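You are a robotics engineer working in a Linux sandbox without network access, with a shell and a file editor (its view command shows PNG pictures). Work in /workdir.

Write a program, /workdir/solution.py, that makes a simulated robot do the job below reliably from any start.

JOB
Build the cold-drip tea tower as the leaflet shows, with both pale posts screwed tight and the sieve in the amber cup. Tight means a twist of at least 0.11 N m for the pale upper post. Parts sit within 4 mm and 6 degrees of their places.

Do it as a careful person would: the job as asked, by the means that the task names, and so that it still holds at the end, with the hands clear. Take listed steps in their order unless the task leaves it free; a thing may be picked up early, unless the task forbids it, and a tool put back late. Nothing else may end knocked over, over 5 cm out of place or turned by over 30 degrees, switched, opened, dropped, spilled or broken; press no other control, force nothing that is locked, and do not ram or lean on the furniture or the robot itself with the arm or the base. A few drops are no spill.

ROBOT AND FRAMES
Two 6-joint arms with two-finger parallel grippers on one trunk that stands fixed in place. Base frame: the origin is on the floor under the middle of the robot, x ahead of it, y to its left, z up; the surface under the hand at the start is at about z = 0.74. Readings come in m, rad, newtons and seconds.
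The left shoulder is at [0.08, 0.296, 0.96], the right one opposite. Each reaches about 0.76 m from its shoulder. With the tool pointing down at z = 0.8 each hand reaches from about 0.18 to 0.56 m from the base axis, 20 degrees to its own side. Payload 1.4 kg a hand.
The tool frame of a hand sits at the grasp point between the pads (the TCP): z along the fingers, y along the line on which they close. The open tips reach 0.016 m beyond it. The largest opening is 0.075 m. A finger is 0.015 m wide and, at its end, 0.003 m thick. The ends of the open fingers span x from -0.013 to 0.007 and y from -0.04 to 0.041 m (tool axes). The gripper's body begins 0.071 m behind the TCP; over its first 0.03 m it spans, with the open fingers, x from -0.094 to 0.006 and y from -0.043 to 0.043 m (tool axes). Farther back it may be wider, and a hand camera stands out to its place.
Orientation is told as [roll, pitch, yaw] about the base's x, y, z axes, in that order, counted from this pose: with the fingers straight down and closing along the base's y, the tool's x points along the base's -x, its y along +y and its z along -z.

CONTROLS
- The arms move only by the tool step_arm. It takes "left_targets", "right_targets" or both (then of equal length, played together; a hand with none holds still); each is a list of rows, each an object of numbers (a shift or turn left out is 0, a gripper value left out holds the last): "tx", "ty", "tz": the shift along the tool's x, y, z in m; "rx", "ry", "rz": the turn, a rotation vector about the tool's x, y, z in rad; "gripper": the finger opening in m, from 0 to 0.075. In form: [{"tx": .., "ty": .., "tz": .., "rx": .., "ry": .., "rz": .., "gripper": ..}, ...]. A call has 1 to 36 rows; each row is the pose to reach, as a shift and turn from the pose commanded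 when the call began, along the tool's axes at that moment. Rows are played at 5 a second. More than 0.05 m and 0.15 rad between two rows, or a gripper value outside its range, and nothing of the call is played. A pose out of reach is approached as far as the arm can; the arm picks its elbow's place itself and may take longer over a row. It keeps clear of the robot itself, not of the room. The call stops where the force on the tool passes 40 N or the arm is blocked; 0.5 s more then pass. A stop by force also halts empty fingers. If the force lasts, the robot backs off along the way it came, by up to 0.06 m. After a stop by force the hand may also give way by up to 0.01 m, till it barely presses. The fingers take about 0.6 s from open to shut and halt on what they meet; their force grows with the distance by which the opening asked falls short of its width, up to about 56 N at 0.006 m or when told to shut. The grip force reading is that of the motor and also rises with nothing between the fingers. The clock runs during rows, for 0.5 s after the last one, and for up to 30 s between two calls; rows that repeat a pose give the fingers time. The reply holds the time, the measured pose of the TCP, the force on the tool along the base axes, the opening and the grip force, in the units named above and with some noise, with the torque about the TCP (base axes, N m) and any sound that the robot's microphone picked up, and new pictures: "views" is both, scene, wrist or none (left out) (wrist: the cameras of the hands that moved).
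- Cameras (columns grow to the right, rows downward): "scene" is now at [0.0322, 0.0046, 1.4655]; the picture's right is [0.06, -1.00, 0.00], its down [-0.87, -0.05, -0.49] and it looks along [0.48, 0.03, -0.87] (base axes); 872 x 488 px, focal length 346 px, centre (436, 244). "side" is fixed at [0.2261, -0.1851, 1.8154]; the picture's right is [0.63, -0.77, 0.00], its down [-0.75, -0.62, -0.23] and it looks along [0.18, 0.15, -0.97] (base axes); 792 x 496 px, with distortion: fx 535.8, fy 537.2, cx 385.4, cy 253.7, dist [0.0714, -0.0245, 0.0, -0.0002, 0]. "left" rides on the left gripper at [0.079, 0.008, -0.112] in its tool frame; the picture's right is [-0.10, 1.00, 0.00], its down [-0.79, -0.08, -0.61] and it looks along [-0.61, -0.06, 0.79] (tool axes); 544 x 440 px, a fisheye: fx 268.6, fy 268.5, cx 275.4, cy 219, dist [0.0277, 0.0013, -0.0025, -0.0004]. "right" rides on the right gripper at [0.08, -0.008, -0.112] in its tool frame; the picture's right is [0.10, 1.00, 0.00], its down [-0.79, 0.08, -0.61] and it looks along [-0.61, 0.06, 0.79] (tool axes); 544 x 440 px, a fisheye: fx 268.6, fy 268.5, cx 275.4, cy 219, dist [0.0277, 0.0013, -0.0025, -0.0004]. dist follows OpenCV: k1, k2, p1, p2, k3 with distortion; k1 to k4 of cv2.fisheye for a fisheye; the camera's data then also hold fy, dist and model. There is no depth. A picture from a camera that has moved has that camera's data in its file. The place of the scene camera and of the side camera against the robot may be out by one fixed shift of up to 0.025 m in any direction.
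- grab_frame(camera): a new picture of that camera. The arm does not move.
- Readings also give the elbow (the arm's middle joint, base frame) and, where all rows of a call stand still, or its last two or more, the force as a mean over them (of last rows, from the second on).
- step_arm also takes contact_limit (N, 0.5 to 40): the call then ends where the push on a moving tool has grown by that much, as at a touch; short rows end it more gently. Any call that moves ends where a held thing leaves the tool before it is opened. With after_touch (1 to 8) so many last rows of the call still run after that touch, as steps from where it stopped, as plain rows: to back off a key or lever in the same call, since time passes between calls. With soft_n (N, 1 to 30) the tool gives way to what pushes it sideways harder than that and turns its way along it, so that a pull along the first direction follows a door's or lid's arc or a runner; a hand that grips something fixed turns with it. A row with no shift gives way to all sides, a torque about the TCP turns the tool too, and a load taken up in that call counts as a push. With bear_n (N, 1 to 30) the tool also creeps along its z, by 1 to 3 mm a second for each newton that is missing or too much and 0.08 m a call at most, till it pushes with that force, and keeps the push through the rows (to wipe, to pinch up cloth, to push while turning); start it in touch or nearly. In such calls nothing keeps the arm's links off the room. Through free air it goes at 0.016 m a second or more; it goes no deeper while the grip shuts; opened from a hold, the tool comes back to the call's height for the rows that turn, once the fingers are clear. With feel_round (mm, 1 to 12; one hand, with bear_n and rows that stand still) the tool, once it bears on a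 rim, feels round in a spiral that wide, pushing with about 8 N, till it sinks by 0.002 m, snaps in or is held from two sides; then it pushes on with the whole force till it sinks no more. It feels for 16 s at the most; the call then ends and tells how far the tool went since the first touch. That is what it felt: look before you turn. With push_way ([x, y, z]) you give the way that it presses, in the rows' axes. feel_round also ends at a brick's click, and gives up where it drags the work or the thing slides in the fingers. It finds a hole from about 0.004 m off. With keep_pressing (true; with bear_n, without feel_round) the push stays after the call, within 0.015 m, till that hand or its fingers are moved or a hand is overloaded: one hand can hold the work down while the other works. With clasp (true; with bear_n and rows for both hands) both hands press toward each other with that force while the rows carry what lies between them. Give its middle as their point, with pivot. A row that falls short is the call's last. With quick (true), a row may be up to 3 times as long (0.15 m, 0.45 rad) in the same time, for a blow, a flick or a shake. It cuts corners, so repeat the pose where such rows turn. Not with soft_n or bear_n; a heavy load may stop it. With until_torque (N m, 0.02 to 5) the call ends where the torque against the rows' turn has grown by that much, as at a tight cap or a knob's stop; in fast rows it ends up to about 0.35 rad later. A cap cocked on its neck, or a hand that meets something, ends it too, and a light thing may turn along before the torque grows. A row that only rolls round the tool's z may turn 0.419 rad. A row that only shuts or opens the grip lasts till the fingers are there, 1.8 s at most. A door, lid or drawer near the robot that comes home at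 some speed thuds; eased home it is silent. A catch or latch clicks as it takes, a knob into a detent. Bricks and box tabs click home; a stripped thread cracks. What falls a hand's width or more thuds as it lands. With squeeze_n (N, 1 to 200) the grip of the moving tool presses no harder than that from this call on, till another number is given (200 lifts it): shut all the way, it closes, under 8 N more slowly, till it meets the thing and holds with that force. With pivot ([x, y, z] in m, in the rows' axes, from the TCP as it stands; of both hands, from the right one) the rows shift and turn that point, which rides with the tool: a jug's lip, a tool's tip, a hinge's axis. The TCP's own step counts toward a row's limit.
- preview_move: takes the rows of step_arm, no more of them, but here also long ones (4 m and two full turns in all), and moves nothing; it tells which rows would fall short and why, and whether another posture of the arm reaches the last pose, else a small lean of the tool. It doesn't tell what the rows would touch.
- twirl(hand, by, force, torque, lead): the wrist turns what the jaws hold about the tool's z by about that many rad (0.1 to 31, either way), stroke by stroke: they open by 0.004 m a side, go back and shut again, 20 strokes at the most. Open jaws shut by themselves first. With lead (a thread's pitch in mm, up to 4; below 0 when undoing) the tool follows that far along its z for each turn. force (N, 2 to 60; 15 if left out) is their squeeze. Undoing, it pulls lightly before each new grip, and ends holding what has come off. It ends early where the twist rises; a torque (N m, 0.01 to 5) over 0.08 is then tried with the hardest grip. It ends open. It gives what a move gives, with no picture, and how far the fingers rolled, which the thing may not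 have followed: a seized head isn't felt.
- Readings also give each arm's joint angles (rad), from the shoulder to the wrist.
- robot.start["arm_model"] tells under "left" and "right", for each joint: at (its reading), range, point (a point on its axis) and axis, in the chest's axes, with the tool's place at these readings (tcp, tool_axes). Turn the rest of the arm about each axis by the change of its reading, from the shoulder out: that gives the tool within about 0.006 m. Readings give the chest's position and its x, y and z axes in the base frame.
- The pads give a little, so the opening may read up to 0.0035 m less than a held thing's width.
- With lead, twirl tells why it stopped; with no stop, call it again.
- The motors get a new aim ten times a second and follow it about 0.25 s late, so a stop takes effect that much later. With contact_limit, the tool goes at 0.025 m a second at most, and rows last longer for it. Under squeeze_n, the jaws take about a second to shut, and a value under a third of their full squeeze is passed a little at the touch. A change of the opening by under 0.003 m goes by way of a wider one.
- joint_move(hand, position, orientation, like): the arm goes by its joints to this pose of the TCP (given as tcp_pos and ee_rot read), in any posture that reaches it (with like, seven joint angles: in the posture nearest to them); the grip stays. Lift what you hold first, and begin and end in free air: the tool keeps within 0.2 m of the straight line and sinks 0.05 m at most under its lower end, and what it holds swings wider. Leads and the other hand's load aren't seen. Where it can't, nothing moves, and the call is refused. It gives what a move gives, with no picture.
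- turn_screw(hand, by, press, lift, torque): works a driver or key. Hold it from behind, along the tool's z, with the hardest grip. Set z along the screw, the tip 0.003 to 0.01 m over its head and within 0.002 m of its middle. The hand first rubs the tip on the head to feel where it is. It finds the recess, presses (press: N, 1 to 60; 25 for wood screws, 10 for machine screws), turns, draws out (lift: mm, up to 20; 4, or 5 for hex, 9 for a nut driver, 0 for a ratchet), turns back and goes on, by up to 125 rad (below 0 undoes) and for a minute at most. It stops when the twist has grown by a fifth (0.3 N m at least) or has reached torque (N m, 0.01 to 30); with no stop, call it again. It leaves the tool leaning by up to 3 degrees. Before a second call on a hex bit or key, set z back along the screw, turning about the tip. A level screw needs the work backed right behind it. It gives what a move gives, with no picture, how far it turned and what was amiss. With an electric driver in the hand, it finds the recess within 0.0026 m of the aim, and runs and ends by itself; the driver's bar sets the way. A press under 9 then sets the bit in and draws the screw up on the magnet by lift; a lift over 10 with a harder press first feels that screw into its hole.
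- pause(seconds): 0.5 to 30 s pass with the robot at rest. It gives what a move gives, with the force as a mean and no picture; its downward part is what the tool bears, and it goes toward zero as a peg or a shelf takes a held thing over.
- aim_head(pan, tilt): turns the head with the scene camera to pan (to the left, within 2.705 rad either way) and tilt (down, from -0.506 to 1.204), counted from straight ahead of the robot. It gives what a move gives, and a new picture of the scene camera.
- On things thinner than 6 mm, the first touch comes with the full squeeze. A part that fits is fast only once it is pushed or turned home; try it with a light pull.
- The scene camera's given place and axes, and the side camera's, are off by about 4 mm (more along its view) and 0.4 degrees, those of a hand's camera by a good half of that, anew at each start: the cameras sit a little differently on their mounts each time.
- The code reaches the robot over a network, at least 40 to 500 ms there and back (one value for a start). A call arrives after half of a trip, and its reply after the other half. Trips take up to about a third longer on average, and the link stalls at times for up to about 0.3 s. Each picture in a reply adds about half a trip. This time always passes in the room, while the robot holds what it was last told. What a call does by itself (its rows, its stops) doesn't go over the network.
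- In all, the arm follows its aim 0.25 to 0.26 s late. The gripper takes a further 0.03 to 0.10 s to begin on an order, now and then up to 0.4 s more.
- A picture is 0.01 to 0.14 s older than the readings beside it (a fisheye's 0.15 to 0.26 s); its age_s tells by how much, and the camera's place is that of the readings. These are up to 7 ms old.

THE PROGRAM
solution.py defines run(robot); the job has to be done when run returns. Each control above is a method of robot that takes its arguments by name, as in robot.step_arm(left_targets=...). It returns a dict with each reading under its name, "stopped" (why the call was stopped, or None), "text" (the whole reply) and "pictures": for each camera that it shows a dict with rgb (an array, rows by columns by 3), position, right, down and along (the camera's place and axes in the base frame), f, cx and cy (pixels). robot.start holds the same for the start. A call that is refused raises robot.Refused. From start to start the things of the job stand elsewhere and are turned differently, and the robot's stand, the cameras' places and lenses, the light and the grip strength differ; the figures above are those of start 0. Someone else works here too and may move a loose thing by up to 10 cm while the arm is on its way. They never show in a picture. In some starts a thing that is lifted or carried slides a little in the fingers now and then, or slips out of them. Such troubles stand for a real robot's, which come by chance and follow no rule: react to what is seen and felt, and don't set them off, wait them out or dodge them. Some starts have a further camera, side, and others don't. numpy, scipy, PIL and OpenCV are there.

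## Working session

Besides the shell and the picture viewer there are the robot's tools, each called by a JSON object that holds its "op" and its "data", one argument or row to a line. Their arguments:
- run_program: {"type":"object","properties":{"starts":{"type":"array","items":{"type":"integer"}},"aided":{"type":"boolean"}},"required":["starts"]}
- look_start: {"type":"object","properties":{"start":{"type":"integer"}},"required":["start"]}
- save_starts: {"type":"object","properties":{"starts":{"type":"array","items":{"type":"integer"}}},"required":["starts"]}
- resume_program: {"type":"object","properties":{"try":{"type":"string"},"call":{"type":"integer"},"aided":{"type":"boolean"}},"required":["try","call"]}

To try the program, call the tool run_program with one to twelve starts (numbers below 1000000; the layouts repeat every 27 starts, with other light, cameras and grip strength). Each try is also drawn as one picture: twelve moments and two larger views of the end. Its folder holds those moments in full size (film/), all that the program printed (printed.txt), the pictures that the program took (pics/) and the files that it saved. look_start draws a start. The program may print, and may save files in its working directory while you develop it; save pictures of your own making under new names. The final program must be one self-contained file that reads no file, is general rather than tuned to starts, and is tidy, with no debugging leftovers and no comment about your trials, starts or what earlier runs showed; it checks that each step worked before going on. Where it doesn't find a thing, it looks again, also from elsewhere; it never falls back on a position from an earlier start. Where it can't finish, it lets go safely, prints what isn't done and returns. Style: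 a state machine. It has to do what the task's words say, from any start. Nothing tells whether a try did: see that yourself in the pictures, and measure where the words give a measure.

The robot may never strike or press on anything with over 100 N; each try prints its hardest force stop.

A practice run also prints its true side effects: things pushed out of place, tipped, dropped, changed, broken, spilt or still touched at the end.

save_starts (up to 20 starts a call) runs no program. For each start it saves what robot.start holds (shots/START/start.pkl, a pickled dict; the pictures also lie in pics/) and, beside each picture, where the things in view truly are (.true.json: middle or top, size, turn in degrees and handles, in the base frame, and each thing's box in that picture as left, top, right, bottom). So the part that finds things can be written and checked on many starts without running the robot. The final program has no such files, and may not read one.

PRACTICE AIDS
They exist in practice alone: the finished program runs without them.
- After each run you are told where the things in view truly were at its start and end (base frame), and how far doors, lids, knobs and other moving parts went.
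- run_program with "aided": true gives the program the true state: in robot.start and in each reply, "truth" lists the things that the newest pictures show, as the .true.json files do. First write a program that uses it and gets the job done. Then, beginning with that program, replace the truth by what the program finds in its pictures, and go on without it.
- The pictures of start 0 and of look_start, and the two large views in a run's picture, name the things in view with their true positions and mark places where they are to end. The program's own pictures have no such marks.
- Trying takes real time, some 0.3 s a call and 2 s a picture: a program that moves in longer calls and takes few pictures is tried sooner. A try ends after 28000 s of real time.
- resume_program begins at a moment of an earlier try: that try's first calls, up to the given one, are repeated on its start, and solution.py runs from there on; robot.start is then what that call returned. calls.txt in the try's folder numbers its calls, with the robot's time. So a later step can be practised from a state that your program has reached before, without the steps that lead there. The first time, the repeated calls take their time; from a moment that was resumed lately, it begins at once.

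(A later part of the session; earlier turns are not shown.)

```bash
cd /workdir; cat mod/c_belief.py mod/d_vision.py
```

```text
from b_parts import *

# ---------------------------------------------------------------- what the program believes


class Belief:
    """A joint Gaussian over the corrections of all things, hands and cameras."""

    def __init__(self):
        self.mean, self.cov = np.zeros(0), np.zeros((0, 0))

    def add(self, cov):
        n, k = len(self.mean), len(cov)
        self.mean, self.cov = np.pad(self.mean, (0, k)), np.pad(self.cov, (0, k))
        self.cov[n:, n:] = cov
        return slice(n, n + k)

    def derive(self, slot, G):
        """Makes the error of a part of the state G times the error of the whole."""
        self.cov[slot] = G @ self.cov
        self.cov[:, slot] = self.cov @ G.T

    def fade(self, slot, keep, sigmas):
        """Lets a part of the state drift toward zero mean and these sigmas."""
        self.mean[slot] *= keep
        self.cov[slot] *= keep[:, None]
        self.cov[:, slot] *= keep
        self.cov[slot, slot] += np.diag((1 - keep ** 2) * sigmas ** 2)


def unsure(shifts, turns):
    """The covariance of a pose that is unsure by these mm and degrees along and about its axes."""
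    return np.diag(np.square(np.r_[np.array(shifts) * MM, np.array(turns) * DEG]) + 1e-12)


def spread(across, height, tilt, yaw):
    return unsure((across, across, height), (tilt, tilt, yaw))


class Body:
    """A rigid thing or a camera: a pose in its parent's frame (or the room's) with an unsure correction."""

    def __init__(self, belief, name, shape=None):
        self.belief, self.name, self.shape = belief, name, shape
        self.slot = belief.add(np.zeros((6, 6)))
        self.base, self.parent = None, None

    def put(self, T, cov, parent=None, frame=None, motion=None):
        """Sets the pose in the room anew; from now on the body moves with its parent.

        Besides cov, the pose has the errors of the parent or else those that a motion tells.
        """
        self.base, self.parent = (inv(parent.world()) @ T if parent else T), parent
        self.belief.mean[self.slot] = 0
        shared = parent.motion() if parent else np.zeros((6, len(self.belief.mean)))
        motion = shared if motion is None else motion
        self.belief.derive(self.slot, np.linalg.solve(self.own_motion(), motion - shared))
        self.loosen(cov, frame)
        return self

    def attach(self, parent):
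        """Lets the body move with another parent, or with none, from where it is."""
        return self.put(self.world(), np.zeros((6, 6)), parent, motion=self.motion())

    def loosen(self, cov, frame=None):
        """Makes the pose less sure, by a covariance in the given frame or in the room's axes."""
        frame = shift(*self.world()[:3, 3]) if frame is None else frame
        A = np.linalg.solve(self.own_motion(), adjoint(frame[:3, :3], frame[:3, 3]))
        self.belief.cov[self.slot, self.slot] += A @ cov @ A.T

    def known(self):
        return self.base is not None and (not isinstance(self.parent, Body) or self.parent.known())

    def local(self):
        return nudge(self.base, self.belief.mean[self.slot])

    def world(self):
        return self.parent.world() @ self.local() if self.parent else self.local()

    def own_motion(self):
        return adjoint(self.parent.world()[:3, :3] if self.parent else np.eye(3), self.world()[:3, 3])

    def motion(self):
        """How the body's twist in the room depends on the state."""
        A = self.parent.motion() if self.parent else np.zeros((6, len(self.belief.mean)))
        A[:, self.slot] += self.own_motion()
        return A


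class Hand:
    """An arm's readings and how the true arm differs from them: by its stand, by offsets, by sag and by play.

    The offsets are large in the wrist, but the stand makes up for them at a usual place of the tool.
    """

    USUAL_PLACE, USUAL_ERROR = np.array([0.33, 0.3, 0.9]), 3.5 * MM
    OFFSET = np.array([0.6, 0.45, 0.45, 2.8, 1.8, 2.8]) * DEG
    SAG, SAG_SIGMA = np.array([0.07, 0.15, 0.3]) * DEG, np.array([0.04, 0.12, 0.4]) * DEG
    PLAY = np.array([0.15, 0.12, 0.15, 0.4, 0.4, 0.25]) * DEG
    MASSES = ((1, (0, 0, 0.132), 1.47), (2, (0.12, 0, 0.05), 0.98), (3, (0, 0, -0.05), 0.47),
              (4, (0, 0, -0.02), 0.4), (5, (0, 0, -0.08), 0.7))

    def __init__(self, belief, side, reply):
        self.belief, self.side, self.held = belief, side, None
        place = self.USUAL_PLACE * [1, SIDE[side], 1]
        usual = joints(side, tool_pose(place))
        self.offset, self.stand = belief.add(np.diag(self.OFFSET ** 2)), belief.add(np.zeros((3, 3)))
        made_up = np.zeros((3, len(belief.mean)))
        made_up[:, self.offset] = -(adjoint(np.eye(3), -place) @ jacobian(links(side, usual)))[:3] * [0, 0, 0, 1, 1, 1]
        belief.derive(self.stand, made_up)
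        belief.cov[self.stand, self.stand] += self.USUAL_ERROR ** 2 * np.eye(3)
        self.sag, self.play = belief.add(np.diag(self.SAG_SIGMA ** 2)), belief.add(np.diag(self.PLAY ** 2))
        self.usual_loads = self.loads(usual)
        self.note(reply)
        self.seen_at, self.command = self.q, self.read
        mount = inv(self.read) @ picture_pose(reply["pictures"][side])
        self.pads = [Body(belief, "finger", FINGER) for _ in range(2)]
        self.camera = Body(belief, side).put(self.world() @ mount, spread(2.5, 2.5, 0.3, 0.3), self)

    def note(self, reply):
        rotation = Rotation.from_euler("xyz", reply[self.side + "_ee_rot"]).as_matrix()
        self.read = pose(rotation @ DOWN, reply[self.side + "_tcp_pos"])
        self.q = joints(self.side, self.read)
        self.gap = reply[self.side + "_finger_gap"]

    def drift(self):
        """The play in the joints changes as they move, and what was learnt of their offsets holds less well."""
        keep = 0.97 * np.exp(-abs(self.q - self.seen_at) / 0.1)
        self.belief.fade(self.play, keep, self.PLAY)
        self.belief.cov[self.offset, self.offset] += np.diag((1 - keep) * (0.2 * self.PLAY) ** 2)
        self.seen_at = self.q

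    def loads(self, q):
        """The torques of the arm's weight on its three pitching joints."""
        frames = links(self.side, q)
        torques = np.zeros(q.shape[:-1] + (3,))
        for j, (k, centre, mass) in itertools.product((1, 2, 3), self.MASSES):
            if k >= j:
                lever = apply(frames[k], np.array([centre]))[..., 0, :] - frames[j][..., :3, 3]
                torques[..., j - 1] += 9.81 * mass * (lever * frames[0][..., :3, 0]).sum(-1)
        return torques

    def error(self, q):
        mean = self.belief.mean
        error = np.zeros(q.shape) + mean[self.offset] + mean[self.play]
        error[..., 1:4] += (self.SAG + mean[self.sag]) * (self.loads(q) - self.usual_loads)
        return error

    def true_q(self):
        return self.q + self.error(self.q)

    def links(self, q):
        return links(self.side, q, self.belief.mean[self.stand])

    def joints(self, T):
        return joints(self.side, T, self.belief.mean[self.stand])

    def world(self):
        return self.links(self.true_q())[-1]

    def reading(self, q):
        """The joint readings at which the true joints are at q."""
        return q - self.error(q - self.error(q))

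    def motion(self):
        J, A = jacobian(self.links(self.true_q())), np.zeros((6, len(self.belief.mean)))
        A[:3, self.stand] = np.eye(3)
        A[:, self.offset], A[:, self.play], A[:, self.sag] = J, J, J[:, 1:4] * (self.loads(self.q) - self.usual_loads)
        return A

    def finger_poses(self, T):
        return [T @ np.diag([1.0, k, 1.0, 1.0]) @ shift(y=self.gap / 2) for k in (1, -1)]

    def screens(self, T):
        """What the gripper hides with the tool at pose T, as shapes with their poses and margins."""
        return [(PALM, T, MM)] + [(FINGER, finger, 1.5 * MM) for finger in self.finger_poses(T)]

    def balls(self, q, gap=None):
        """Centres and radii of spheres on the arm at true joints q; the fingers' too if a gap is given."""
        frames = self.links(q)
        groups = [(k, np.array(balls) * MM) for k, balls in ARM_BALLS.items()]
        groups.append((6, np.array([CAMERA_BALL]) * [1, SIDE[self.side], 1, 1] * MM))
        if gap is not None:
            groups += [(6, (FINGER.spheres + [0, gap / 2, 0, 0]) * [1, k, 1, 1]) for k in (1, -1)]
        return (np.concatenate([apply(frames[k], balls[:, :3]) for k, balls in groups], -2),
                np.concatenate([balls[:, 3] for _, balls in groups]))


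def picture_pose(picture):
    u, _, v = np.linalg.svd(np.c_[picture["right"], picture["down"], picture["along"]])
    return pose(u @ v, picture["position"])
from c_belief import *

# ---------------------------------------------------------------- matching shapes to pictures


class View:
    """A picture with the camera that took it."""

    def __init__(self, picture, camera):
        self.camera, self.rgb = camera, picture["rgb"]
        self.focal = np.array([picture["f"], picture.get("fy", picture["f"])])
        self.centre = np.array([picture["cx"], picture["cy"]])
        self.fisheye = picture["dist"] if picture.get("model") == "fisheye" else None
        self.image = cv2.GaussianBlur(self.rgb.astype(np.float32), (0, 0), 0.6)
        lit = cv2.morphologyEx((self.rgb.max(2) > 12).astype(np.uint8), cv2.MORPH_CLOSE, np.ones((9, 9)))
        self.valid = cv2.erode(lit, np.ones((7, 7)), borderValue=0)

    def pixels(self, points):
        """Where points, given in the camera's frame, show in the picture."""
        if self.fisheye is None:
            return points[..., :2] / np.maximum(points[..., 2:], 1e-3) * self.focal + self.centre
        r = norm(points[..., :2]) + 1e-12
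        angle = np.minimum(np.arctan2(r, points[..., 2]), 1.6)
        bent = angle * np.polyval([*self.fisheye[::-1], 1], angle * angle)
        return points[..., :2] * (bent / r)[..., None] * self.focal + self.centre

    def sample(self, image, pixels, how=cv2.INTER_LINEAR):
        if not pixels.size:
            return np.zeros(pixels.shape[:-1] + image.shape[2:])
        grid = np.clip(pixels, -9, 9999).reshape(len(pixels), -1, 2).astype(np.float32)
        return cv2.remap(image, grid, None, how).reshape(pixels.shape[:-1] + image.shape[2:])

    def shows(self, pixels):
        return self.sample(self.valid, pixels, cv2.INTER_NEAREST) > 0

    def evidence(self, low, high, tone=None):
        """How much each pixel of a window looks like an edge.

        There is one map for each of eight directions, then sixteen more for outlines of a tone, if one is given.
        """
        window = self.image[low[1]:high[1], low[0]:high[0]]
        level = 8 * (cv2.blur(window.mean(2), (5, 5))[..., None] + 30)
        across, down = (cv2.Sobel(window, cv2.CV_32F, k, 1 - k) / level for k in (1, 0))
        ways = [(np.cos(angle), np.sin(angle)) for angle in np.arange(8, dtype=np.float32) * np.float32(np.pi / 8)]
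        size = np.array([norm(c * across + s * down) for c, s in ways])
        size = np.maximum(size - np.roll(size, 4, 0), 0)
        maps = list(size / (size + 0.04))
        if tone is not None:
            agrees = [np.sign((c * across + s * down) @ tone.astype(np.float32)) for c, s in ways]
            maps += [m * (0.7 + k * a) for k in (0.3, -0.3) for m, a in zip(maps[:8], agrees)]
        return np.array([cv2.GaussianBlur(m, (0, 0), 1.0) - 0.6 * cv2.blur(m, (13, 13)) for m in maps])


def blocked(shape, T, points, eye, margin):
    """Which lines of sight from an eye to points pass through a shape at pose T."""
    points, eye = apply(inv(T), points), apply(inv(T), eye[None])
    way, length = unit(eye - points) + 1e-9, norm(eye - points)
    a, b = (shape.low - 2 * MM - points) / way, (shape.high + 2 * MM - points) / way
    near, far = np.maximum(np.minimum(a, b).max(1), 2 * MM), np.minimum(np.maximum(a, b).min(1), length)
    hit = near < far
    if hit.any():
        steps = np.linspace(near[hit], far[hit], int(min(60, (far - near).max() / (2 * MM) + 2)), axis=1)
        clear = shape.distance(points[hit, None] + steps[..., None] * way[hit, None])
        hit[hit] = (clear < np.minimum(margin, 0.1 * steps - 0.8 * MM)).any(1)
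    return hit


def hidden(points, eye, screens, balls):
    """Which points an eye can't see behind screens (shape, pose, margin) or spheres (centres, radii)."""
    centres, radii = balls
    outside = norm(centres - eye) > radii + 0.02
    centres, radii = centres[outside] - eye, radii[outside]
    way = unit(points - eye)
    depth = np.clip(way @ centres.T, 0, norm(points - eye)[:, None])
    out = (norm(depth[..., None] * way[:, None] - centres) < radii).any(1)
    for shape, T, margin in screens:
        if not out.all():
            out[~out] = blocked(shape, T, points[~out], eye, margin)
    return out


class Match:
    """A shape's edges laid over a view; finds the small move of the shape that fits them best.

    A move is a shift and a turn about the shape's origin, in the room's axes, relative to the camera.
    """

    def __init__(self, view, shape, T, screens, balls):
        self.view, self.camera = view, view.camera.world()
        eye = self.camera[:3, 3]
        rows = shape.edges(apply(inv(T), eye[None])[0])
        apart = shape.spacing * MM * view.focal[0] / norm(apply(T, shape.middle[None])[0] - eye)
        rows = rows[::max(1, int(2.5 / apart))]
        points = apply(T, rows[:, :3])
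        seen = view.shows(view.pixels(apply(inv(self.camera), points)))
        own = [(shape, T, -0.4 * MM)] if shape.opaque else []
        seen[seen] = ~hidden(points[seen], eye, own + screens, balls)
        self.rows, self.share = rows[seen], rows[seen, 12].sum() / (rows[:, 12].sum() + 1e-9)
        self.weight, self.tone, self.outline = self.rows[:, 12], self.rows[:, 9:12], self.rows[:, 13]
        self.usable = self.weight.sum() > 8
        self.start = T

    def layout(self, move):
        """Pixels, outward normals and the pixels' derivatives by a further move."""
        T = nudge(self.start, move)
        to_camera = inv(self.camera)
        points = apply(to_camera @ T, self.rows[:, :3])
        pixels = self.view.pixels(points)
        slope = (self.view.pixels(points[:, None] + 1e-5 * to_camera[:3, :3].T) - pixels[:, None]) / 1e-5
        slope = np.swapaxes(slope, 1, 2)
        lever, tangent, outward = (self.rows[:, k:k + 3] @ T[:3, :3].T for k in (0, 3, 6))
        normal = unit((slope @ tangent[..., None])[:, ::-1, 0] * [-1, 1])
        normal *= np.where(((slope @ outward[..., None])[..., 0] * normal).sum(1) < 0, -1, 1)[:, None]
        return pixels, normal, np.concatenate([slope, np.cross(lever[:, None], slope)], 2)

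    def search(self, cov, count=3):
        """The most promising moves within a covariance, by sampling."""
        pixels, normal, J = self.layout(np.zeros(6))
        across = (normal[..., None] * J).sum(1)
        stiffness = across.T @ across / len(across)
        extent = np.sqrt(np.abs(np.linalg.eigvals(cov @ stiffness)))
        if extent.max() < 0.6:
            return [np.zeros(6)]
        pick = RANDOM.permutation(len(pixels))[:110]
        pixels, normal, J, weight = pixels[pick], normal[pick], J[pick], self.weight[pick]
        border = 3.5 * np.sqrt(((J @ cov) * J).sum(2).max()) + 8
        low = np.maximum(pixels.min(0) - border, 0).astype(int)
        high = np.minimum(pixels.max(0) + border, self.view.valid.shape[::-1]).astype(int)
        tone = unit(self.tone.sum(0))
        maps = self.view.evidence(low, high, tone)
        layer = np.round(np.arctan2(normal[:, 1], normal[:, 0]) / (np.pi / 8)).astype(int) % 16
        layer = np.where(self.tone[pick] @ tone < 0.7, layer % 8, layer + 8)
        precision = np.linalg.inv(cov)

        def score(moves):
            at = (moves @ J.reshape(-1, 6).T).reshape(len(moves), -1, 2) + (pixels - low + 0.5)
            at = np.clip(at.astype(int), 0, high - low - 1)
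            fit = maps[layer, at[..., 1], at[..., 0]] @ weight / weight.sum()
            return 120 * fit - 0.5 * ((moves @ precision) * moves).sum(1)

        def draw(cov, n):
            return RANDOM.standard_normal((n, 6)) @ np.linalg.cholesky(cov).T

        moves = draw(1.7 * cov, int(np.clip(25 * np.prod(1 + extent / 1.2), 300, 15000)))
        for step in (1.5, 1.0, 0.6, 0.4):
            best = moves[np.argsort(-score(moves))[:60]]
            jitter = np.linalg.inv(2 * precision + stiffness / step ** 2)
            moves = np.vstack([best, np.repeat(best, 10, 0) + draw(jitter, 600)])
        moves, chosen = moves[np.argsort(-score(moves))[:200]], []
        while len(moves) and len(chosen) < count:
            chosen.append(moves[0])
            moves = moves[(((moves - moves[0]) @ stiffness) * (moves - moves[0])).sum(1) > 1.5 ** 2]
        return chosen

    def offsets(self, pixels, normal, reach):
        """How far along each normal the picture's edge lies, and how clear it is."""
        steps = np.arange(-reach - 1.5, reach + 1.6, 0.5)
        sideways = np.array([-1.0, 0.0, 1.0])[:, None] * normal[:, None, None, ::-1] * [-1, 1]
        grid = pixels[:, None, None] + steps[:, None, None] * normal[:, None, None] + sideways
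        profile = self.view.sample(self.view.image, grid).mean(2)
        slope = profile[:, 2:] - profile[:, :-2]
        size = norm(slope)
        clear = size / (profile[:, 1:-1].mean(2) + 30)
        clear = np.clip((clear - 0.012) / (clear + 0.04), 0, 1)
        clear *= np.where((slope * self.tone[:, None]).sum(2) < 0, 0.5, 1)
        peak = (size[:, 1:-1] >= size[:, :-2]) & (size[:, 1:-1] > size[:, 2:])
        merit = peak * clear[:, 1:-1] * np.exp(-0.5 * (steps[2:-2] / (0.7 * reach)) ** 2)
        i, k = np.arange(len(pixels)), merit.argmax(1) + 1
        a, b, c = size[i, k - 1], size[i, k], size[i, k + 1]
        offset = steps[k + 1] + np.clip(0.25 * (a - c) / np.minimum(a - 2 * b + c, -1e-6), -0.5, 0.5)
        return offset, clear[i, k] * (merit.max(1) > 0)

    def refine(self, move, cov):
        """Settles a move on the edges; gives it with its information, its gradient and the share that fits."""
        precision = np.linalg.inv(cov)
        for reach, scale in ((3.0, 1.6), (2.0, 1.0), (1.5, 0.7), (1.5, 0.6)):
            pixels, normal, J = self.layout(move)
            offset, clear = self.offsets(pixels, normal, reach)
            J = np.c_[(normal[..., None] * J).sum(1), self.outline]
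            step = np.zeros(7)
            for _ in range(3):
                fits = 1 / (1 + ((offset - J @ step) / scale) ** 2) ** 2
                w = self.weight * clear * fits / 0.35 ** 2 / (1 + self.weight.sum() / 60)
                H, g = J.T @ (w[:, None] * J), J.T @ (w * offset)
                H[6, 6] += 1 / 0.25 ** 2
                step = np.linalg.solve(H + np.pad(precision, (0, 1)), g - np.r_[precision @ move, 0])
            move = move + step[:6]
        g = g[:6] - H[:6, 6] * g[6] / H[6, 6]
        H = H[:6, :6] - np.outer(H[:6, 6], H[:6, 6]) / H[6, 6]
        found = np.minimum(2 * clear, 1) * np.exp(-0.5 * ((offset - J @ step) / 0.6) ** 2)
        return Fit(move, H, g + H @ (move - step[:6]), found @ self.weight / self.weight.sum(),
                   move @ precision @ move, self.share, len(pixels))

    def best(self, cov):
        cov = cov + 1e-12 * np.eye(6)
        fits = [self.refine(move, cov) for move in [np.zeros(6)] + self.search(cov)]
        return max(fits, key=lambda fit: 80 * fit.quality - 0.5 * fit.surprise)


Fit = collections.namedtuple("Fit", "move information pull quality surprise share count")


class Scene:
    """The things, hands and cameras of the room, kept in line with the pictures."""

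    def __init__(self, start):
        self.belief = Belief()
        self.hands = {side: Hand(self.belief, side, start) for side in SIDE}
        self.head = Body(self.belief, "scene").put(picture_pose(start["pictures"]["scene"]), spread(14, 14, 0.5, 0.5))
        self.things, self.wall, self.slack = [], 0.66, 0.0

    def other(self, hand):
        return next(h for h in self.hands.values() if h is not hand)

    def add(self, name, shape):
        self.things.append(Body(self.belief, name, shape))
        return self.things[-1]

    def placed(self):
        return [thing for thing in self.things if thing.known()]

    def covers(self, but=None, hands=None):
        """What can hide a thing: screens (shape, pose, margin) and spheres. Only the sieve is sought through glass."""
        glass, hands = () if but and but.shape is SIEVE else GLASS, hands or self.hands.values()
        screens = [(t.shape, t.world(), 0.5 * MM) for t in self.placed()
                   if t is not but and (t.shape.opaque or t.shape in glass)]
        screens += [(PLATE, np.eye(4), 0.0)] + [screen for hand in hands for screen in hand.screens(hand.world())]
        balls = [hand.balls(hand.true_q()) for hand in hands]
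        return screens, [np.concatenate(part) for part in zip(*balls)]

    def find_mount(self, hand, view):
        """Corrects where a hand's camera sits by the outlines of its open fingers."""
        for pad, T in zip(hand.pads, hand.finger_poses(hand.world())):
            pad.put(T, spread(0.1, 0.1, 0, 0), hand)
        return self.observe([view], hand.pads, ([], (np.zeros((0, 3)), np.zeros(0))))

    def observe(self, views, things, covers=None):
        """Corrects the belief by these things' edges in these views; gives the fit of each pair in sight."""
        belief = self.belief
        mean, cov = belief.mean.copy(), belief.cov.copy()
        factors, fits = {}, {}
        for _, thing, view in itertools.product(range(2), things, views):
            T = thing.world()
            match = Match(view, thing.shape, T, *(covers or self.covers(thing)))
            if not match.usable:
                continue
            A = adjoint(np.eye(3), -T[:3, 3]) @ (thing.motion() - view.camera.motion())
            fit = fits[thing, view] = match.best(A @ belief.cov @ A.T * (4 if (thing, view) in factors else 1))
            factors.pop((thing, view), None)
            if fit.quality > thing.shape.good_fit:
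                information = A.T @ fit.information @ A
                factors[thing, view] = information, A.T @ fit.pull + information @ (belief.mean - mean)
            information = sum((f[0] for f in factors.values()), np.zeros_like(cov))
            posterior = np.linalg.solve(np.eye(len(mean)) + cov @ information, cov)
            belief.cov = (posterior + posterior.T) / 2
            belief.mean = mean + belief.cov @ sum((f[1] for f in factors.values()), np.zeros_like(mean))
        return fits
```

```bash
cd /workdir; cat mod/d_search.py mod/f_motion.py
```

```text
from d_vision import *

# ---------------------------------------------------------------- finding things anywhere on the table

GROUND = np.stack(np.meshgrid(np.arange(0.1, 0.95, 0.003), np.arange(-0.62, 0.85, 0.003), TABLE), -1)[:, :, 0]


@functools.cache
def templates(shape):
    """A shape's edges, as Shape.edges gives them, by the azimuth and elevation of the eye."""
    table = np.zeros((1 if shape.fold > 2 else 18, 15, 48, 14), np.float32)
    for i, j in np.ndindex(table.shape[:2]):
        eye = shape.middle + (turn(2, i * 20 * DEG) @ turn(1, (j + 0.5) * 12 * DEG))[:3, 2] * 0.6
        rows = shape.edges(eye)
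        if shape.opaque:
            rows = rows[~blocked(shape, np.eye(4), rows[:, :3], eye, -0.4 * MM)]
        weights = np.cumsum(rows[:, 12])
        table[i, j] = rows[np.searchsorted(weights, (np.arange(48) + 0.5) / 48 * weights[-1])]
        outside = unit(table[i, j, :, 6:9]) * 3 * MM + table[i, j, :, :3]
        table[i, j, :, 13] *= ~blocked(shape, np.eye(4), 2 * outside - eye, eye, 0.0)
    return table


def hull(shape):
    return np.vstack([shape.curves[:, :3], np.zeros(3)])


def resting(shape, seeds):
    """Poses on the table from rows of the middle's x and y, the yaw and the index of a tilt."""
    leaning = turn(0, shape.tilts) @ shift(*-shape.middle)
    heights, k = -apply(leaning, hull(shape))[..., 2].min(1), seeds[:, 3].astype(int)
    return shift(seeds[:, 0], seeds[:, 1], TABLE + heights[k]) @ turn(2, seeds[:, 2]) @ leaning[k]


def middle(shape, T):
    return apply(T, shape.middle[None])[..., 0, :]


def strayed(points, lately):
    """How far points lie beyond the surroundings of the pose that a thing had lately, if there is one."""
    return 0.0 if lately is None else np.maximum(norm(points[..., :2] - lately[:2, 3]) - 0.08, 0)


class Search:
    """Looks through one view for shapes at rest on the table, by their colours and their edges."""

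    def __init__(self, scene, view):
        self.scene, self.view = scene, view
        self.all_edges = np.minimum(view.evidence((0, 0), view.valid.shape[::-1]), 0.33) * view.valid
        logs = np.log(view.image + 6)
        colour = np.dstack([logs.mean(2), logs[..., 0] - logs[..., 1], logs[..., 2] - logs[..., 1]])
        below = view.sample(colour, self.project(GROUND[::3, ::3])).reshape(-1, 3)
        wood = below[(below[:, 0] > 3.6) & (below[:, 1] > 0.05) & (below[:, 1] - below[:, 2] > 0.3)]
        colour -= np.median(wood, 0) if len(wood) > 100 else colour.mean((0, 1))
        self.likeness = {}
        for name, numbers in COLOURS.items():
            mean, tolerance = np.reshape(np.float32(numbers), (2, 3))
            alike = np.exp(-0.5 * norm((colour - mean) / tolerance) ** 2)
            self.likeness[name] = cv2.GaussianBlur(alike, (0, 0), 1) * view.valid

    def project(self, points):
        return self.view.pixels(apply(inv(self.view.camera.world()), points))

    def unexplained(self):
        """The edge maps without the edges of the things that are known."""
        mask, eye = np.ones_like(self.view.valid), self.view.camera.world()[None, :3, 3]
        for thing in self.scene.placed():
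            if len(thing.shape.curves):
                T = thing.world()
                rows = thing.shape.edges(apply(inv(T), eye)[0])
                half = rows[:, None, 3:6] * np.array([[-0.6], [0.6]]) * thing.shape.spacing * MM
                ends = np.clip(self.project(apply(T, rows[:, None, :3] + half)), -99, 999)
                cv2.polylines(mask, list(np.round(ends).astype(np.int32)), False, 0, 4)
        return self.all_edges * mask

    def sights(self, shape, edges, lately):
        """Lines of sight to busy spots that have a shape's colour and aren't taken by a known thing."""
        busy = cv2.GaussianBlur(np.maximum(edges.max(0) - 0.12, 0), (0, 0), 4) + 0.003
        weight = self.view.sample(self.likeness[shape.marks[0][0]] * busy, self.project(GROUND))
        weight = (weight * (np.exp(-0.5 * (strayed(GROUND, lately) / 0.08) ** 2) + 0.03)).ravel() + 1e-12
        points = GROUND.reshape(-1, 3)[RANDOM.choice(len(weight), 5000, p=weight / weight.sum(dtype=float))]
        screens, balls = self.scene.covers()
        screens = [s for s in screens if s[0] not in FIXTURES or s[0] is shape]
        screens += [(t.shape, t.world(), 3 * MM) for t in self.scene.placed() if t.shape.marks and not t.shape.opaque]
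        eye = self.view.camera.world()[:3, 3]
        return points[~hidden(points, eye, screens, balls)] - eye

    def painted(self, shape, T):
        """How well the marks of a shape at these poses have their colours, from 0 to 1."""
        C = np.float32(inv(self.view.camera.world()) @ T)
        shown = [self.view.sample(self.likeness[colour], self.view.pixels(apply(C, np.float32(points))))
                 for colour, points in shape.marks]
        return np.mean([np.minimum(2.5 * likeness, 1).mean(1) for likeness in shown], 0)

    def score(self, shape, T, edges):
        view, table, camera = self.view, templates(shape), self.view.camera.world()
        eye = unit(apply(inv(T), camera[None, :3, 3])[:, 0] - shape.middle)
        azimuth, elevation = np.arctan2(eye[:, 1], eye[:, 0]), np.arccos(eye[:, 2])
        C = np.float32(inv(camera) @ (T @ turn(2, azimuth) if len(table) == 1 else T))
        rows = table[np.round(azimuth / (20 * DEG)).astype(int) % len(table), (elevation / (12.01 * DEG)).astype(int)]
        points = apply(C, rows[..., :3])
        pixels = view.pixels(points)
        along, out = (view.pixels(points + 1e-3 * rows[..., k:k + 3] @ np.swapaxes(C[:, :3, :3], 1, 2)) - pixels
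                      for k in (3, 6))
        layer = np.round(np.arctan2(along[..., 0], -along[..., 1]) / (np.pi / 8)).astype(int) % 8
        at = np.clip(np.round(pixels), 0, np.array(view.valid.shape[::-1]) - 1).astype(int)
        inner, outer = (view.sample(self.likeness[shape.marks[-1][0]], pixels + k * unit(out)) for k in (-2.5, 3))
        contrast = ((inner - outer) * rows[..., 13]).sum(1) / (rows[..., 13].sum(1) + 1)
        contrast *= shape.marks[-1][0] != "maple"
        return 5 * edges[layer, at[..., 1], at[..., 0]].mean(1) + self.painted(shape, T) + contrast

    def candidates(self, shape, fallen, lately, count=12000):
        """The likeliest poses of a shape, standing or fallen over."""
        edges, eye = self.unexplained(), self.view.camera.world()[:3, 3]
        rays = self.sights(shape, edges, lately)
        if not len(rays) or fallen >= len(shape.tilts):
            return []
        rays, marks = RANDOM.choice(rays, count), RANDOM.choice(shape.marks[0][1], count)
        tilts = RANDOM.integers(1, len(shape.tilts), count) if fallen else np.zeros(count)
        seeds = np.c_[np.zeros((count, 2)), RANDOM.uniform(-np.pi, np.pi, count), tilts]
        marks = apply(resting(shape, seeds), marks[:, None])[:, 0]
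        seeds[:, :2] = (eye + rays * (marks[:, 2:] - eye[2]) / rays[:, 2:] - marks)[:, :2]
        rough = self.painted(shape, resting(shape, seeds)) + RANDOM.uniform(0, 0.5, count)
        seeds = seeds[np.argsort(-rough)[:count // 2]]
        cell = np.array([0.012, 0.012, 0.4 if fallen or shape.fold <= 2 else 99, 1])
        for step in np.array([6, 4, 2.5, 1.6, 1, 0]) * MM * (1 + shape.radius / 0.2):
            seeds = seeds[np.argsort(-self.score(shape, resting(shape, seeds), edges))]
            firsts = np.unique(np.round(seeds / cell), axis=0, return_index=True)[1]
            seeds = seeds[np.sort(firsts)[:int(20 + 12 * step / MM)]]
            copies = np.repeat(seeds, 14 if step else 0, 0)
            seeds = np.vstack([seeds, copies + RANDOM.normal(size=copies.shape) * step * [1, 1, 1 / shape.radius, 0]])
        poses, chosen = resting(shape, seeds), []
        scores = self.score(shape, poses, edges)
        left = scores > scores[0] - 0.5
        while left.any() and len(chosen) < 4:
            k = left.argmax()
            chosen.append(poses[k])
            left &= (norm(seeds[:, :2] - seeds[k, :2]) > 0.02) | (poses[:, :3, 2] @ poses[k, :3, 2] < 0.9)
        return chosen


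def settle(scene, shape, T, camera):
    """Slides a pose along the line of sight onto what lies under it; gives it with its covariance."""
    sight = middle(shape, T) - camera.world()[:3, 3]
    under = [t for t in scene.placed() if t.shape in (*FIXTURES, PLINTH)]

    def raised(height):
        return shift(*height * sight / sight[2]) @ T

    def over(floor, height):
        foot = apply(raised(floor), hull(shape))
        foot = foot[foot[:, 2] < TABLE + floor + 0.011] * [1, 1, 0] + (TABLE + height) * UP
        return np.any([t.shape.distance(apply(inv(t.world()), foot)) < 2 * MM for t in under] + [foot[:, 0] < 0], 0)

    if shape in (PLINTH, BOARD, LEAFLET):
        cov = spread(4, 0.3, 0.1, 2)
    else:
        on_board, on_plinth = over(8 * MM, 4 * MM).mean(), over(25 * MM, 22 * MM).mean()
        level = not over(8 * MM, 12 * MM).any() and on_board in (0, 1) and lean(T) < 0.1 and shape is not DARK_POST
        T = raised(25 * MM if on_plinth > 0.6 and shape is not DARK_POST else 8 * MM if on_board > 0.5 else 0)
        cov = spread(3, 0.5, 0.3, 3) if level else spread(4, 4, 3 if lean(T) < 0.1 else 7, 6)
        if shape in (DARK_POST, PALE_POST) and lean(T) < 0.1:
            boards = [t.world() for t in under if t.shape is BOARD and on_board > 0.5]
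            nearest = min(boards, key=lambda board: norm(board[:3, 3] - T[:3, 3]), default=T)
            T, cov[5, 5] = pose(upright(nearest)[:3, :3], T[:3, 3]), ((2 if boards else 12) * DEG) ** 2
    return T, cov


def sliding(camera, T):
    """How a thing that a camera sees on the table slides and turns with the camera's errors."""
    sight, slide = T[:3, 3] - camera.world()[:3, 3], np.diag([1.0, 1, 0, 0, 0, 1])
    slide[:2, 2] = -sight[:2] / min(sight[2], -0.03)
    return adjoint(np.eye(3), T[:3, 3]) @ slide @ adjoint(np.eye(3), -T[:3, 3]) @ camera.motion()


FOUND, CONVINCING = 0.45, 0.62
Finding = collections.namedtuple("Finding", "merit sure base mean cov")


def judge(scene, searches, thing, lately):
    """Fits a thing to the views and tells how well they bear it out; near views that show much of it count more."""
    fits = scene.observe([search.view for search in searches], [thing])
    T, rows = thing.world(), [(0.0, 0.02, 0.0, False)]
    for search in searches:
        if (thing, search.view) in fits:
            fit, view = fits[thing, search.view], search.view
            distance = norm(middle(thing.shape, T) - view.camera.world()[:3, 3])
            close = distance < 7 * thing.shape.radius and fit.share > 0.4
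            rows.append((fit.quality, (fit.share * view.focal[0] * MM / distance) ** 2,
                         search.painted(thing.shape, T[None])[0], close))
    quality, weight, painted, near = np.array(rows).T
    merit = np.average(quality, weights=weight) + 0.3 * (painted[weight >= 0.2 * weight.max()].max() - 1)
    merit -= 0.05 * (lean(T) > 0.3) + 0.2 * strayed(T[:3, 3], lately)
    sure = near.any() or merit > CONVINCING and lean(T) < 0.3
    return Finding(merit, sure, thing.base, scene.belief.mean, scene.belief.cov)


def crowded(scene, thing):
    """Whether a thing would stick deep into another."""
    points = apply(thing.world(), thing.shape.spheres[:, :3])
    others = [t for t in scene.placed()
              if t is not thing and t.shape.marks and (t.shape is BOARD) == (thing.shape is BOARD)]
    return any((t.shape.distance(apply(inv(t.world()), points)) < 0).mean() > 0.2 for t in others)


def find(scene, searches, thing, hints, lately):
    """Puts a thing at the pose that the views bear out best, or nowhere; tells whether that is sure.

    The hinted poses are tried first, then those that a search of each view gives, mostly near where it was lately.
    """
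    belief, shape = scene.belief, thing.shape
    best = start = Finding(FOUND, False, None, belief.mean, belief.cov)

    def restore(finding):
        thing.base, thing.parent, belief.mean, belief.cov = finding.base, None, finding.mean.copy(), finding.cov.copy()

    def guesses():
        for T in hints:
            yield searches, T, spread(4, 3, 3, 4)
        for search, fallen in itertools.product(searches, (False, True)):
            if best.merit > CONVINCING and not fallen:
                return
            for T in search.candidates(shape, fallen, lately):
                if hints and shape in (PLINTH, BOARD) and hints[-1][:3, 0] @ T[:3, 0] < 0:
                    T = T @ turn(2, np.pi)
                yield sorted(searches, key=lambda s: s is not search), *settle(scene, shape, T, search.view.camera)

    restore(start)
    for order, T, cov in guesses():
        thing.put(T, cov, motion=sliding(order[0].view.camera, T))
        if not crowded(scene, thing):
            finding = judge(scene, order, thing, lately)
            if finding.merit > best.merit and not crowded(scene, thing):
                best = finding
        restore(start)
    restore(best)
    log("find", thing.name, best.merit, best.sure, thing.known() and (np.round(middle(shape, thing.world()), 3), lean(thing.world()) / DEG))
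    return best.sure


def align(scene, view):
    """Brings a hand's view in line with the known things, starting from whichever of them leads to the best fit."""
    belief, things = scene.belief, scene.placed()
    before, options = (belief.mean, belief.cov), []
    for first in things:
        if first.shape in (PLINTH, BOARD, YOKE):
            belief.mean, belief.cov = before
            fits = scene.observe([view], sorted(things, key=lambda t: norm(t.world()[:3, 3] - first.world()[:3, 3])))
            merit = sum((fit.quality - 0.4) * fit.count for fit in fits.values())
            options.append((merit, belief.mean, belief.cov))
    _, belief.mean, belief.cov = max(options + [(0, *before)], key=lambda option: option[0])


def mount_fixture(scene, views, fixture):
    """Puts the rack or the stand on the board, and the way round, at which it shows best; tells whether it shows."""
    def quality(board, way):
        T = board.world() @ turn(2, way)
        matches = [Match(view, fixture.shape, T, *scene.covers(fixture)) for view in views]
        return sum((m.best(spread(1, 1, 0.5, 0.5)).quality - 0.4) * m.share for m in matches if m.usable)

    options = [(quality(t, way), t, way) for t in scene.placed() if t.shape is BOARD for way in (0, np.pi)]
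    value, board, way = max(options, key=lambda option: option[0], default=(0, None, 0))
    if value > 0:
        fixture.put(board.world() @ turn(2, way), spread(0.5, 0.1, 0, 0.2), board)
    return value > 0.1
from e_plan import *

# ---------------------------------------------------------------- moving and looking

ROW_KEYS = ("tx", "ty", "tz", "rx", "ry", "rz")
EMPTY = 0.003
FRICTION = np.array([0.03, 0.12, 0.05, 0.5, 0.4, 0.4]) * DEG


class Trouble(Exception):
    """A step did not go as it should."""


def subdivide(side, q):
    """Rows of joint angles from the first of q through the others, in strides that the robot accepts."""
    rows = []
    for a, b in zip(q, q[1:]):
        poses = links(side, np.linspace(a, b, 11))[-1]
        strides = between(poses[:-1], poses[1:])
        n = int(10 * max(norm(strides[:, :3]).max() / 0.038, norm(strides[:, 3:]).max() / 0.12)) + 1
        rows += list(np.linspace(a, b, n + 1)[1:])
    return rows


class Arms:
    """Moves the hands to true poses in the room and takes pictures."""

    def __init__(self, robot, scene):
        self.robot, self.scene, self.reply, self.adrift = robot, scene, robot.start, set()

    def call(self, control, **arguments):
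        try:
            self.reply = getattr(self.robot, control)(**arguments)
        except self.robot.Refused as refusal:
            raise Trouble(f"a move was refused ({refusal})") from None
        for hand in self.scene.hands.values():
            hand.note(self.reply)
        return self.reply

    def play(self, hand, commands, gap=None, **options):
        """Plays commanded poses as rows; gives why that stopped early, or None."""
        stopped, hands = None, self.scene.hands.values()
        while len(commands) and not stopped:
            now, commands = np.array(commands[:36]), commands[36:]
            rows = [dict(zip(ROW_KEYS, map(float, row))) for row in between(hand.command, now)]
            rows = rows if gap is None else [dict(row, gripper=float(gap)) for row in rows]
            reply = self.call("step_arm", **{hand.side + "_targets": rows}, **options)
            stopped = reply["stopped"] or next((key for key in reply if "out of reach" in key), None)
            hand.command = now[-1]
        if stopped:
            for each in hands:
                each.command = each.read
                self.adrift.add(each.side)
        for each in hands:
            if each.held and (each.gap < EMPTY or "left the tool" in (stopped or "")):
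                raise Trouble(f"the {each.held.name} slipped")
        return stopped

    def anchor(self, hand):
        """After a stop the commanded pose is known only roughly; a joint move on the spot sets it anew."""
        if hand.side in self.adrift:
            here, side = hand.read, hand.side
            self.adrift.remove(side)
            with contextlib.suppress(Trouble):
                self.call("joint_move", hand=side, position=list(self.reply[side + "_tcp_pos"]),
                          orientation=list(self.reply[side + "_ee_rot"]), like=list(self.reply[side + "_joint angles"]))
                hand.command = here

    def follow(self, hand, q, gap=None, grip_first=False, **options):
        """Plays true joint angles as rows, leading each joint by its friction in the way that it turns."""
        if np.isnan(q).any():
            raise Trouble("a pose is out of reach")
        self.anchor(hand)
        lead = np.nan_to_num(joints(hand.side, hand.command) - hand.q)
        lead, last, rows = np.clip(lead, -FRICTION - 0.3 * DEG, FRICTION + 0.3 * DEG), hand.q, []
        for row in subdivide(hand.side, np.vstack([hand.q, hand.reading(q)])):
            lead = lead + (FRICTION * np.sign(row - last) - lead) * np.minimum(abs(row - last) / (0.3 * DEG), 1)
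            rows.append(row + lead)
            last = row
        commands = [hand.command] * grip_first + list(links(hand.side, np.array(rows + rows[-1:]))[-1])
        return self.play(hand, commands, gap, **options)

    def line(self, hand, T, step=0.012, gap=None, **options):
        """Goes straight to a true pose; gives why that stopped early, or None."""
        way = between(hand.world(), T)
        n = int(max(norm(way[:3]) / step, norm(way[3:]) / 0.1)) + 1
        poses = hand.world() @ twist(np.arange(1, n + 1)[:, None] / n * way)
        return self.follow(hand, hand.joints(poses), gap, **options)

    def creep(self, hand, move):
        """Shifts the command a little in the room's axes, so that what friction holds back adds up."""
        self.anchor(hand)
        return self.play(hand, [shift(*move) @ hand.command] * 2)

    def try_travel(self, hand, q, gap=None):
        """Goes to true joint angles by a route that is clear of everything; tells whether there was one."""
        route = Space(self.scene, hand, max(gap or 0, hand.gap)).route(q)
        if route is None:
            return False
        rows = []
        for a, b in zip(route, route[1:]):
            length = abs(b - a).max()
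            if length > 0.005:
                ease = (b - a) * min(0.04 / length, 0.3)
                rows += [a + ease, b - ease, b]
        stopped = self.follow(hand, np.array(rows or [q]), gap)
        if stopped:
            raise Trouble(f"a move was cut short ({stopped})")
        return True

    def travel(self, hand, q, gap=None):
        if not self.try_travel(hand, q, gap):
            raise Trouble("there is no clear way")

    def grip(self, hand, gap, squeeze=None):
        return self.play(hand, [hand.command], gap, **({"squeeze_n": squeeze} if squeeze else {}))

    def views(self, cameras):
        """New pictures from these cameras, with the arms at rest."""
        self.call("pause", seconds=0.5)
        for hand in self.scene.hands.values():
            hand.drift()
        return [View(self.robot.grab_frame(camera=c.name)["pictures"][c.name], c) for c in cameras]
```

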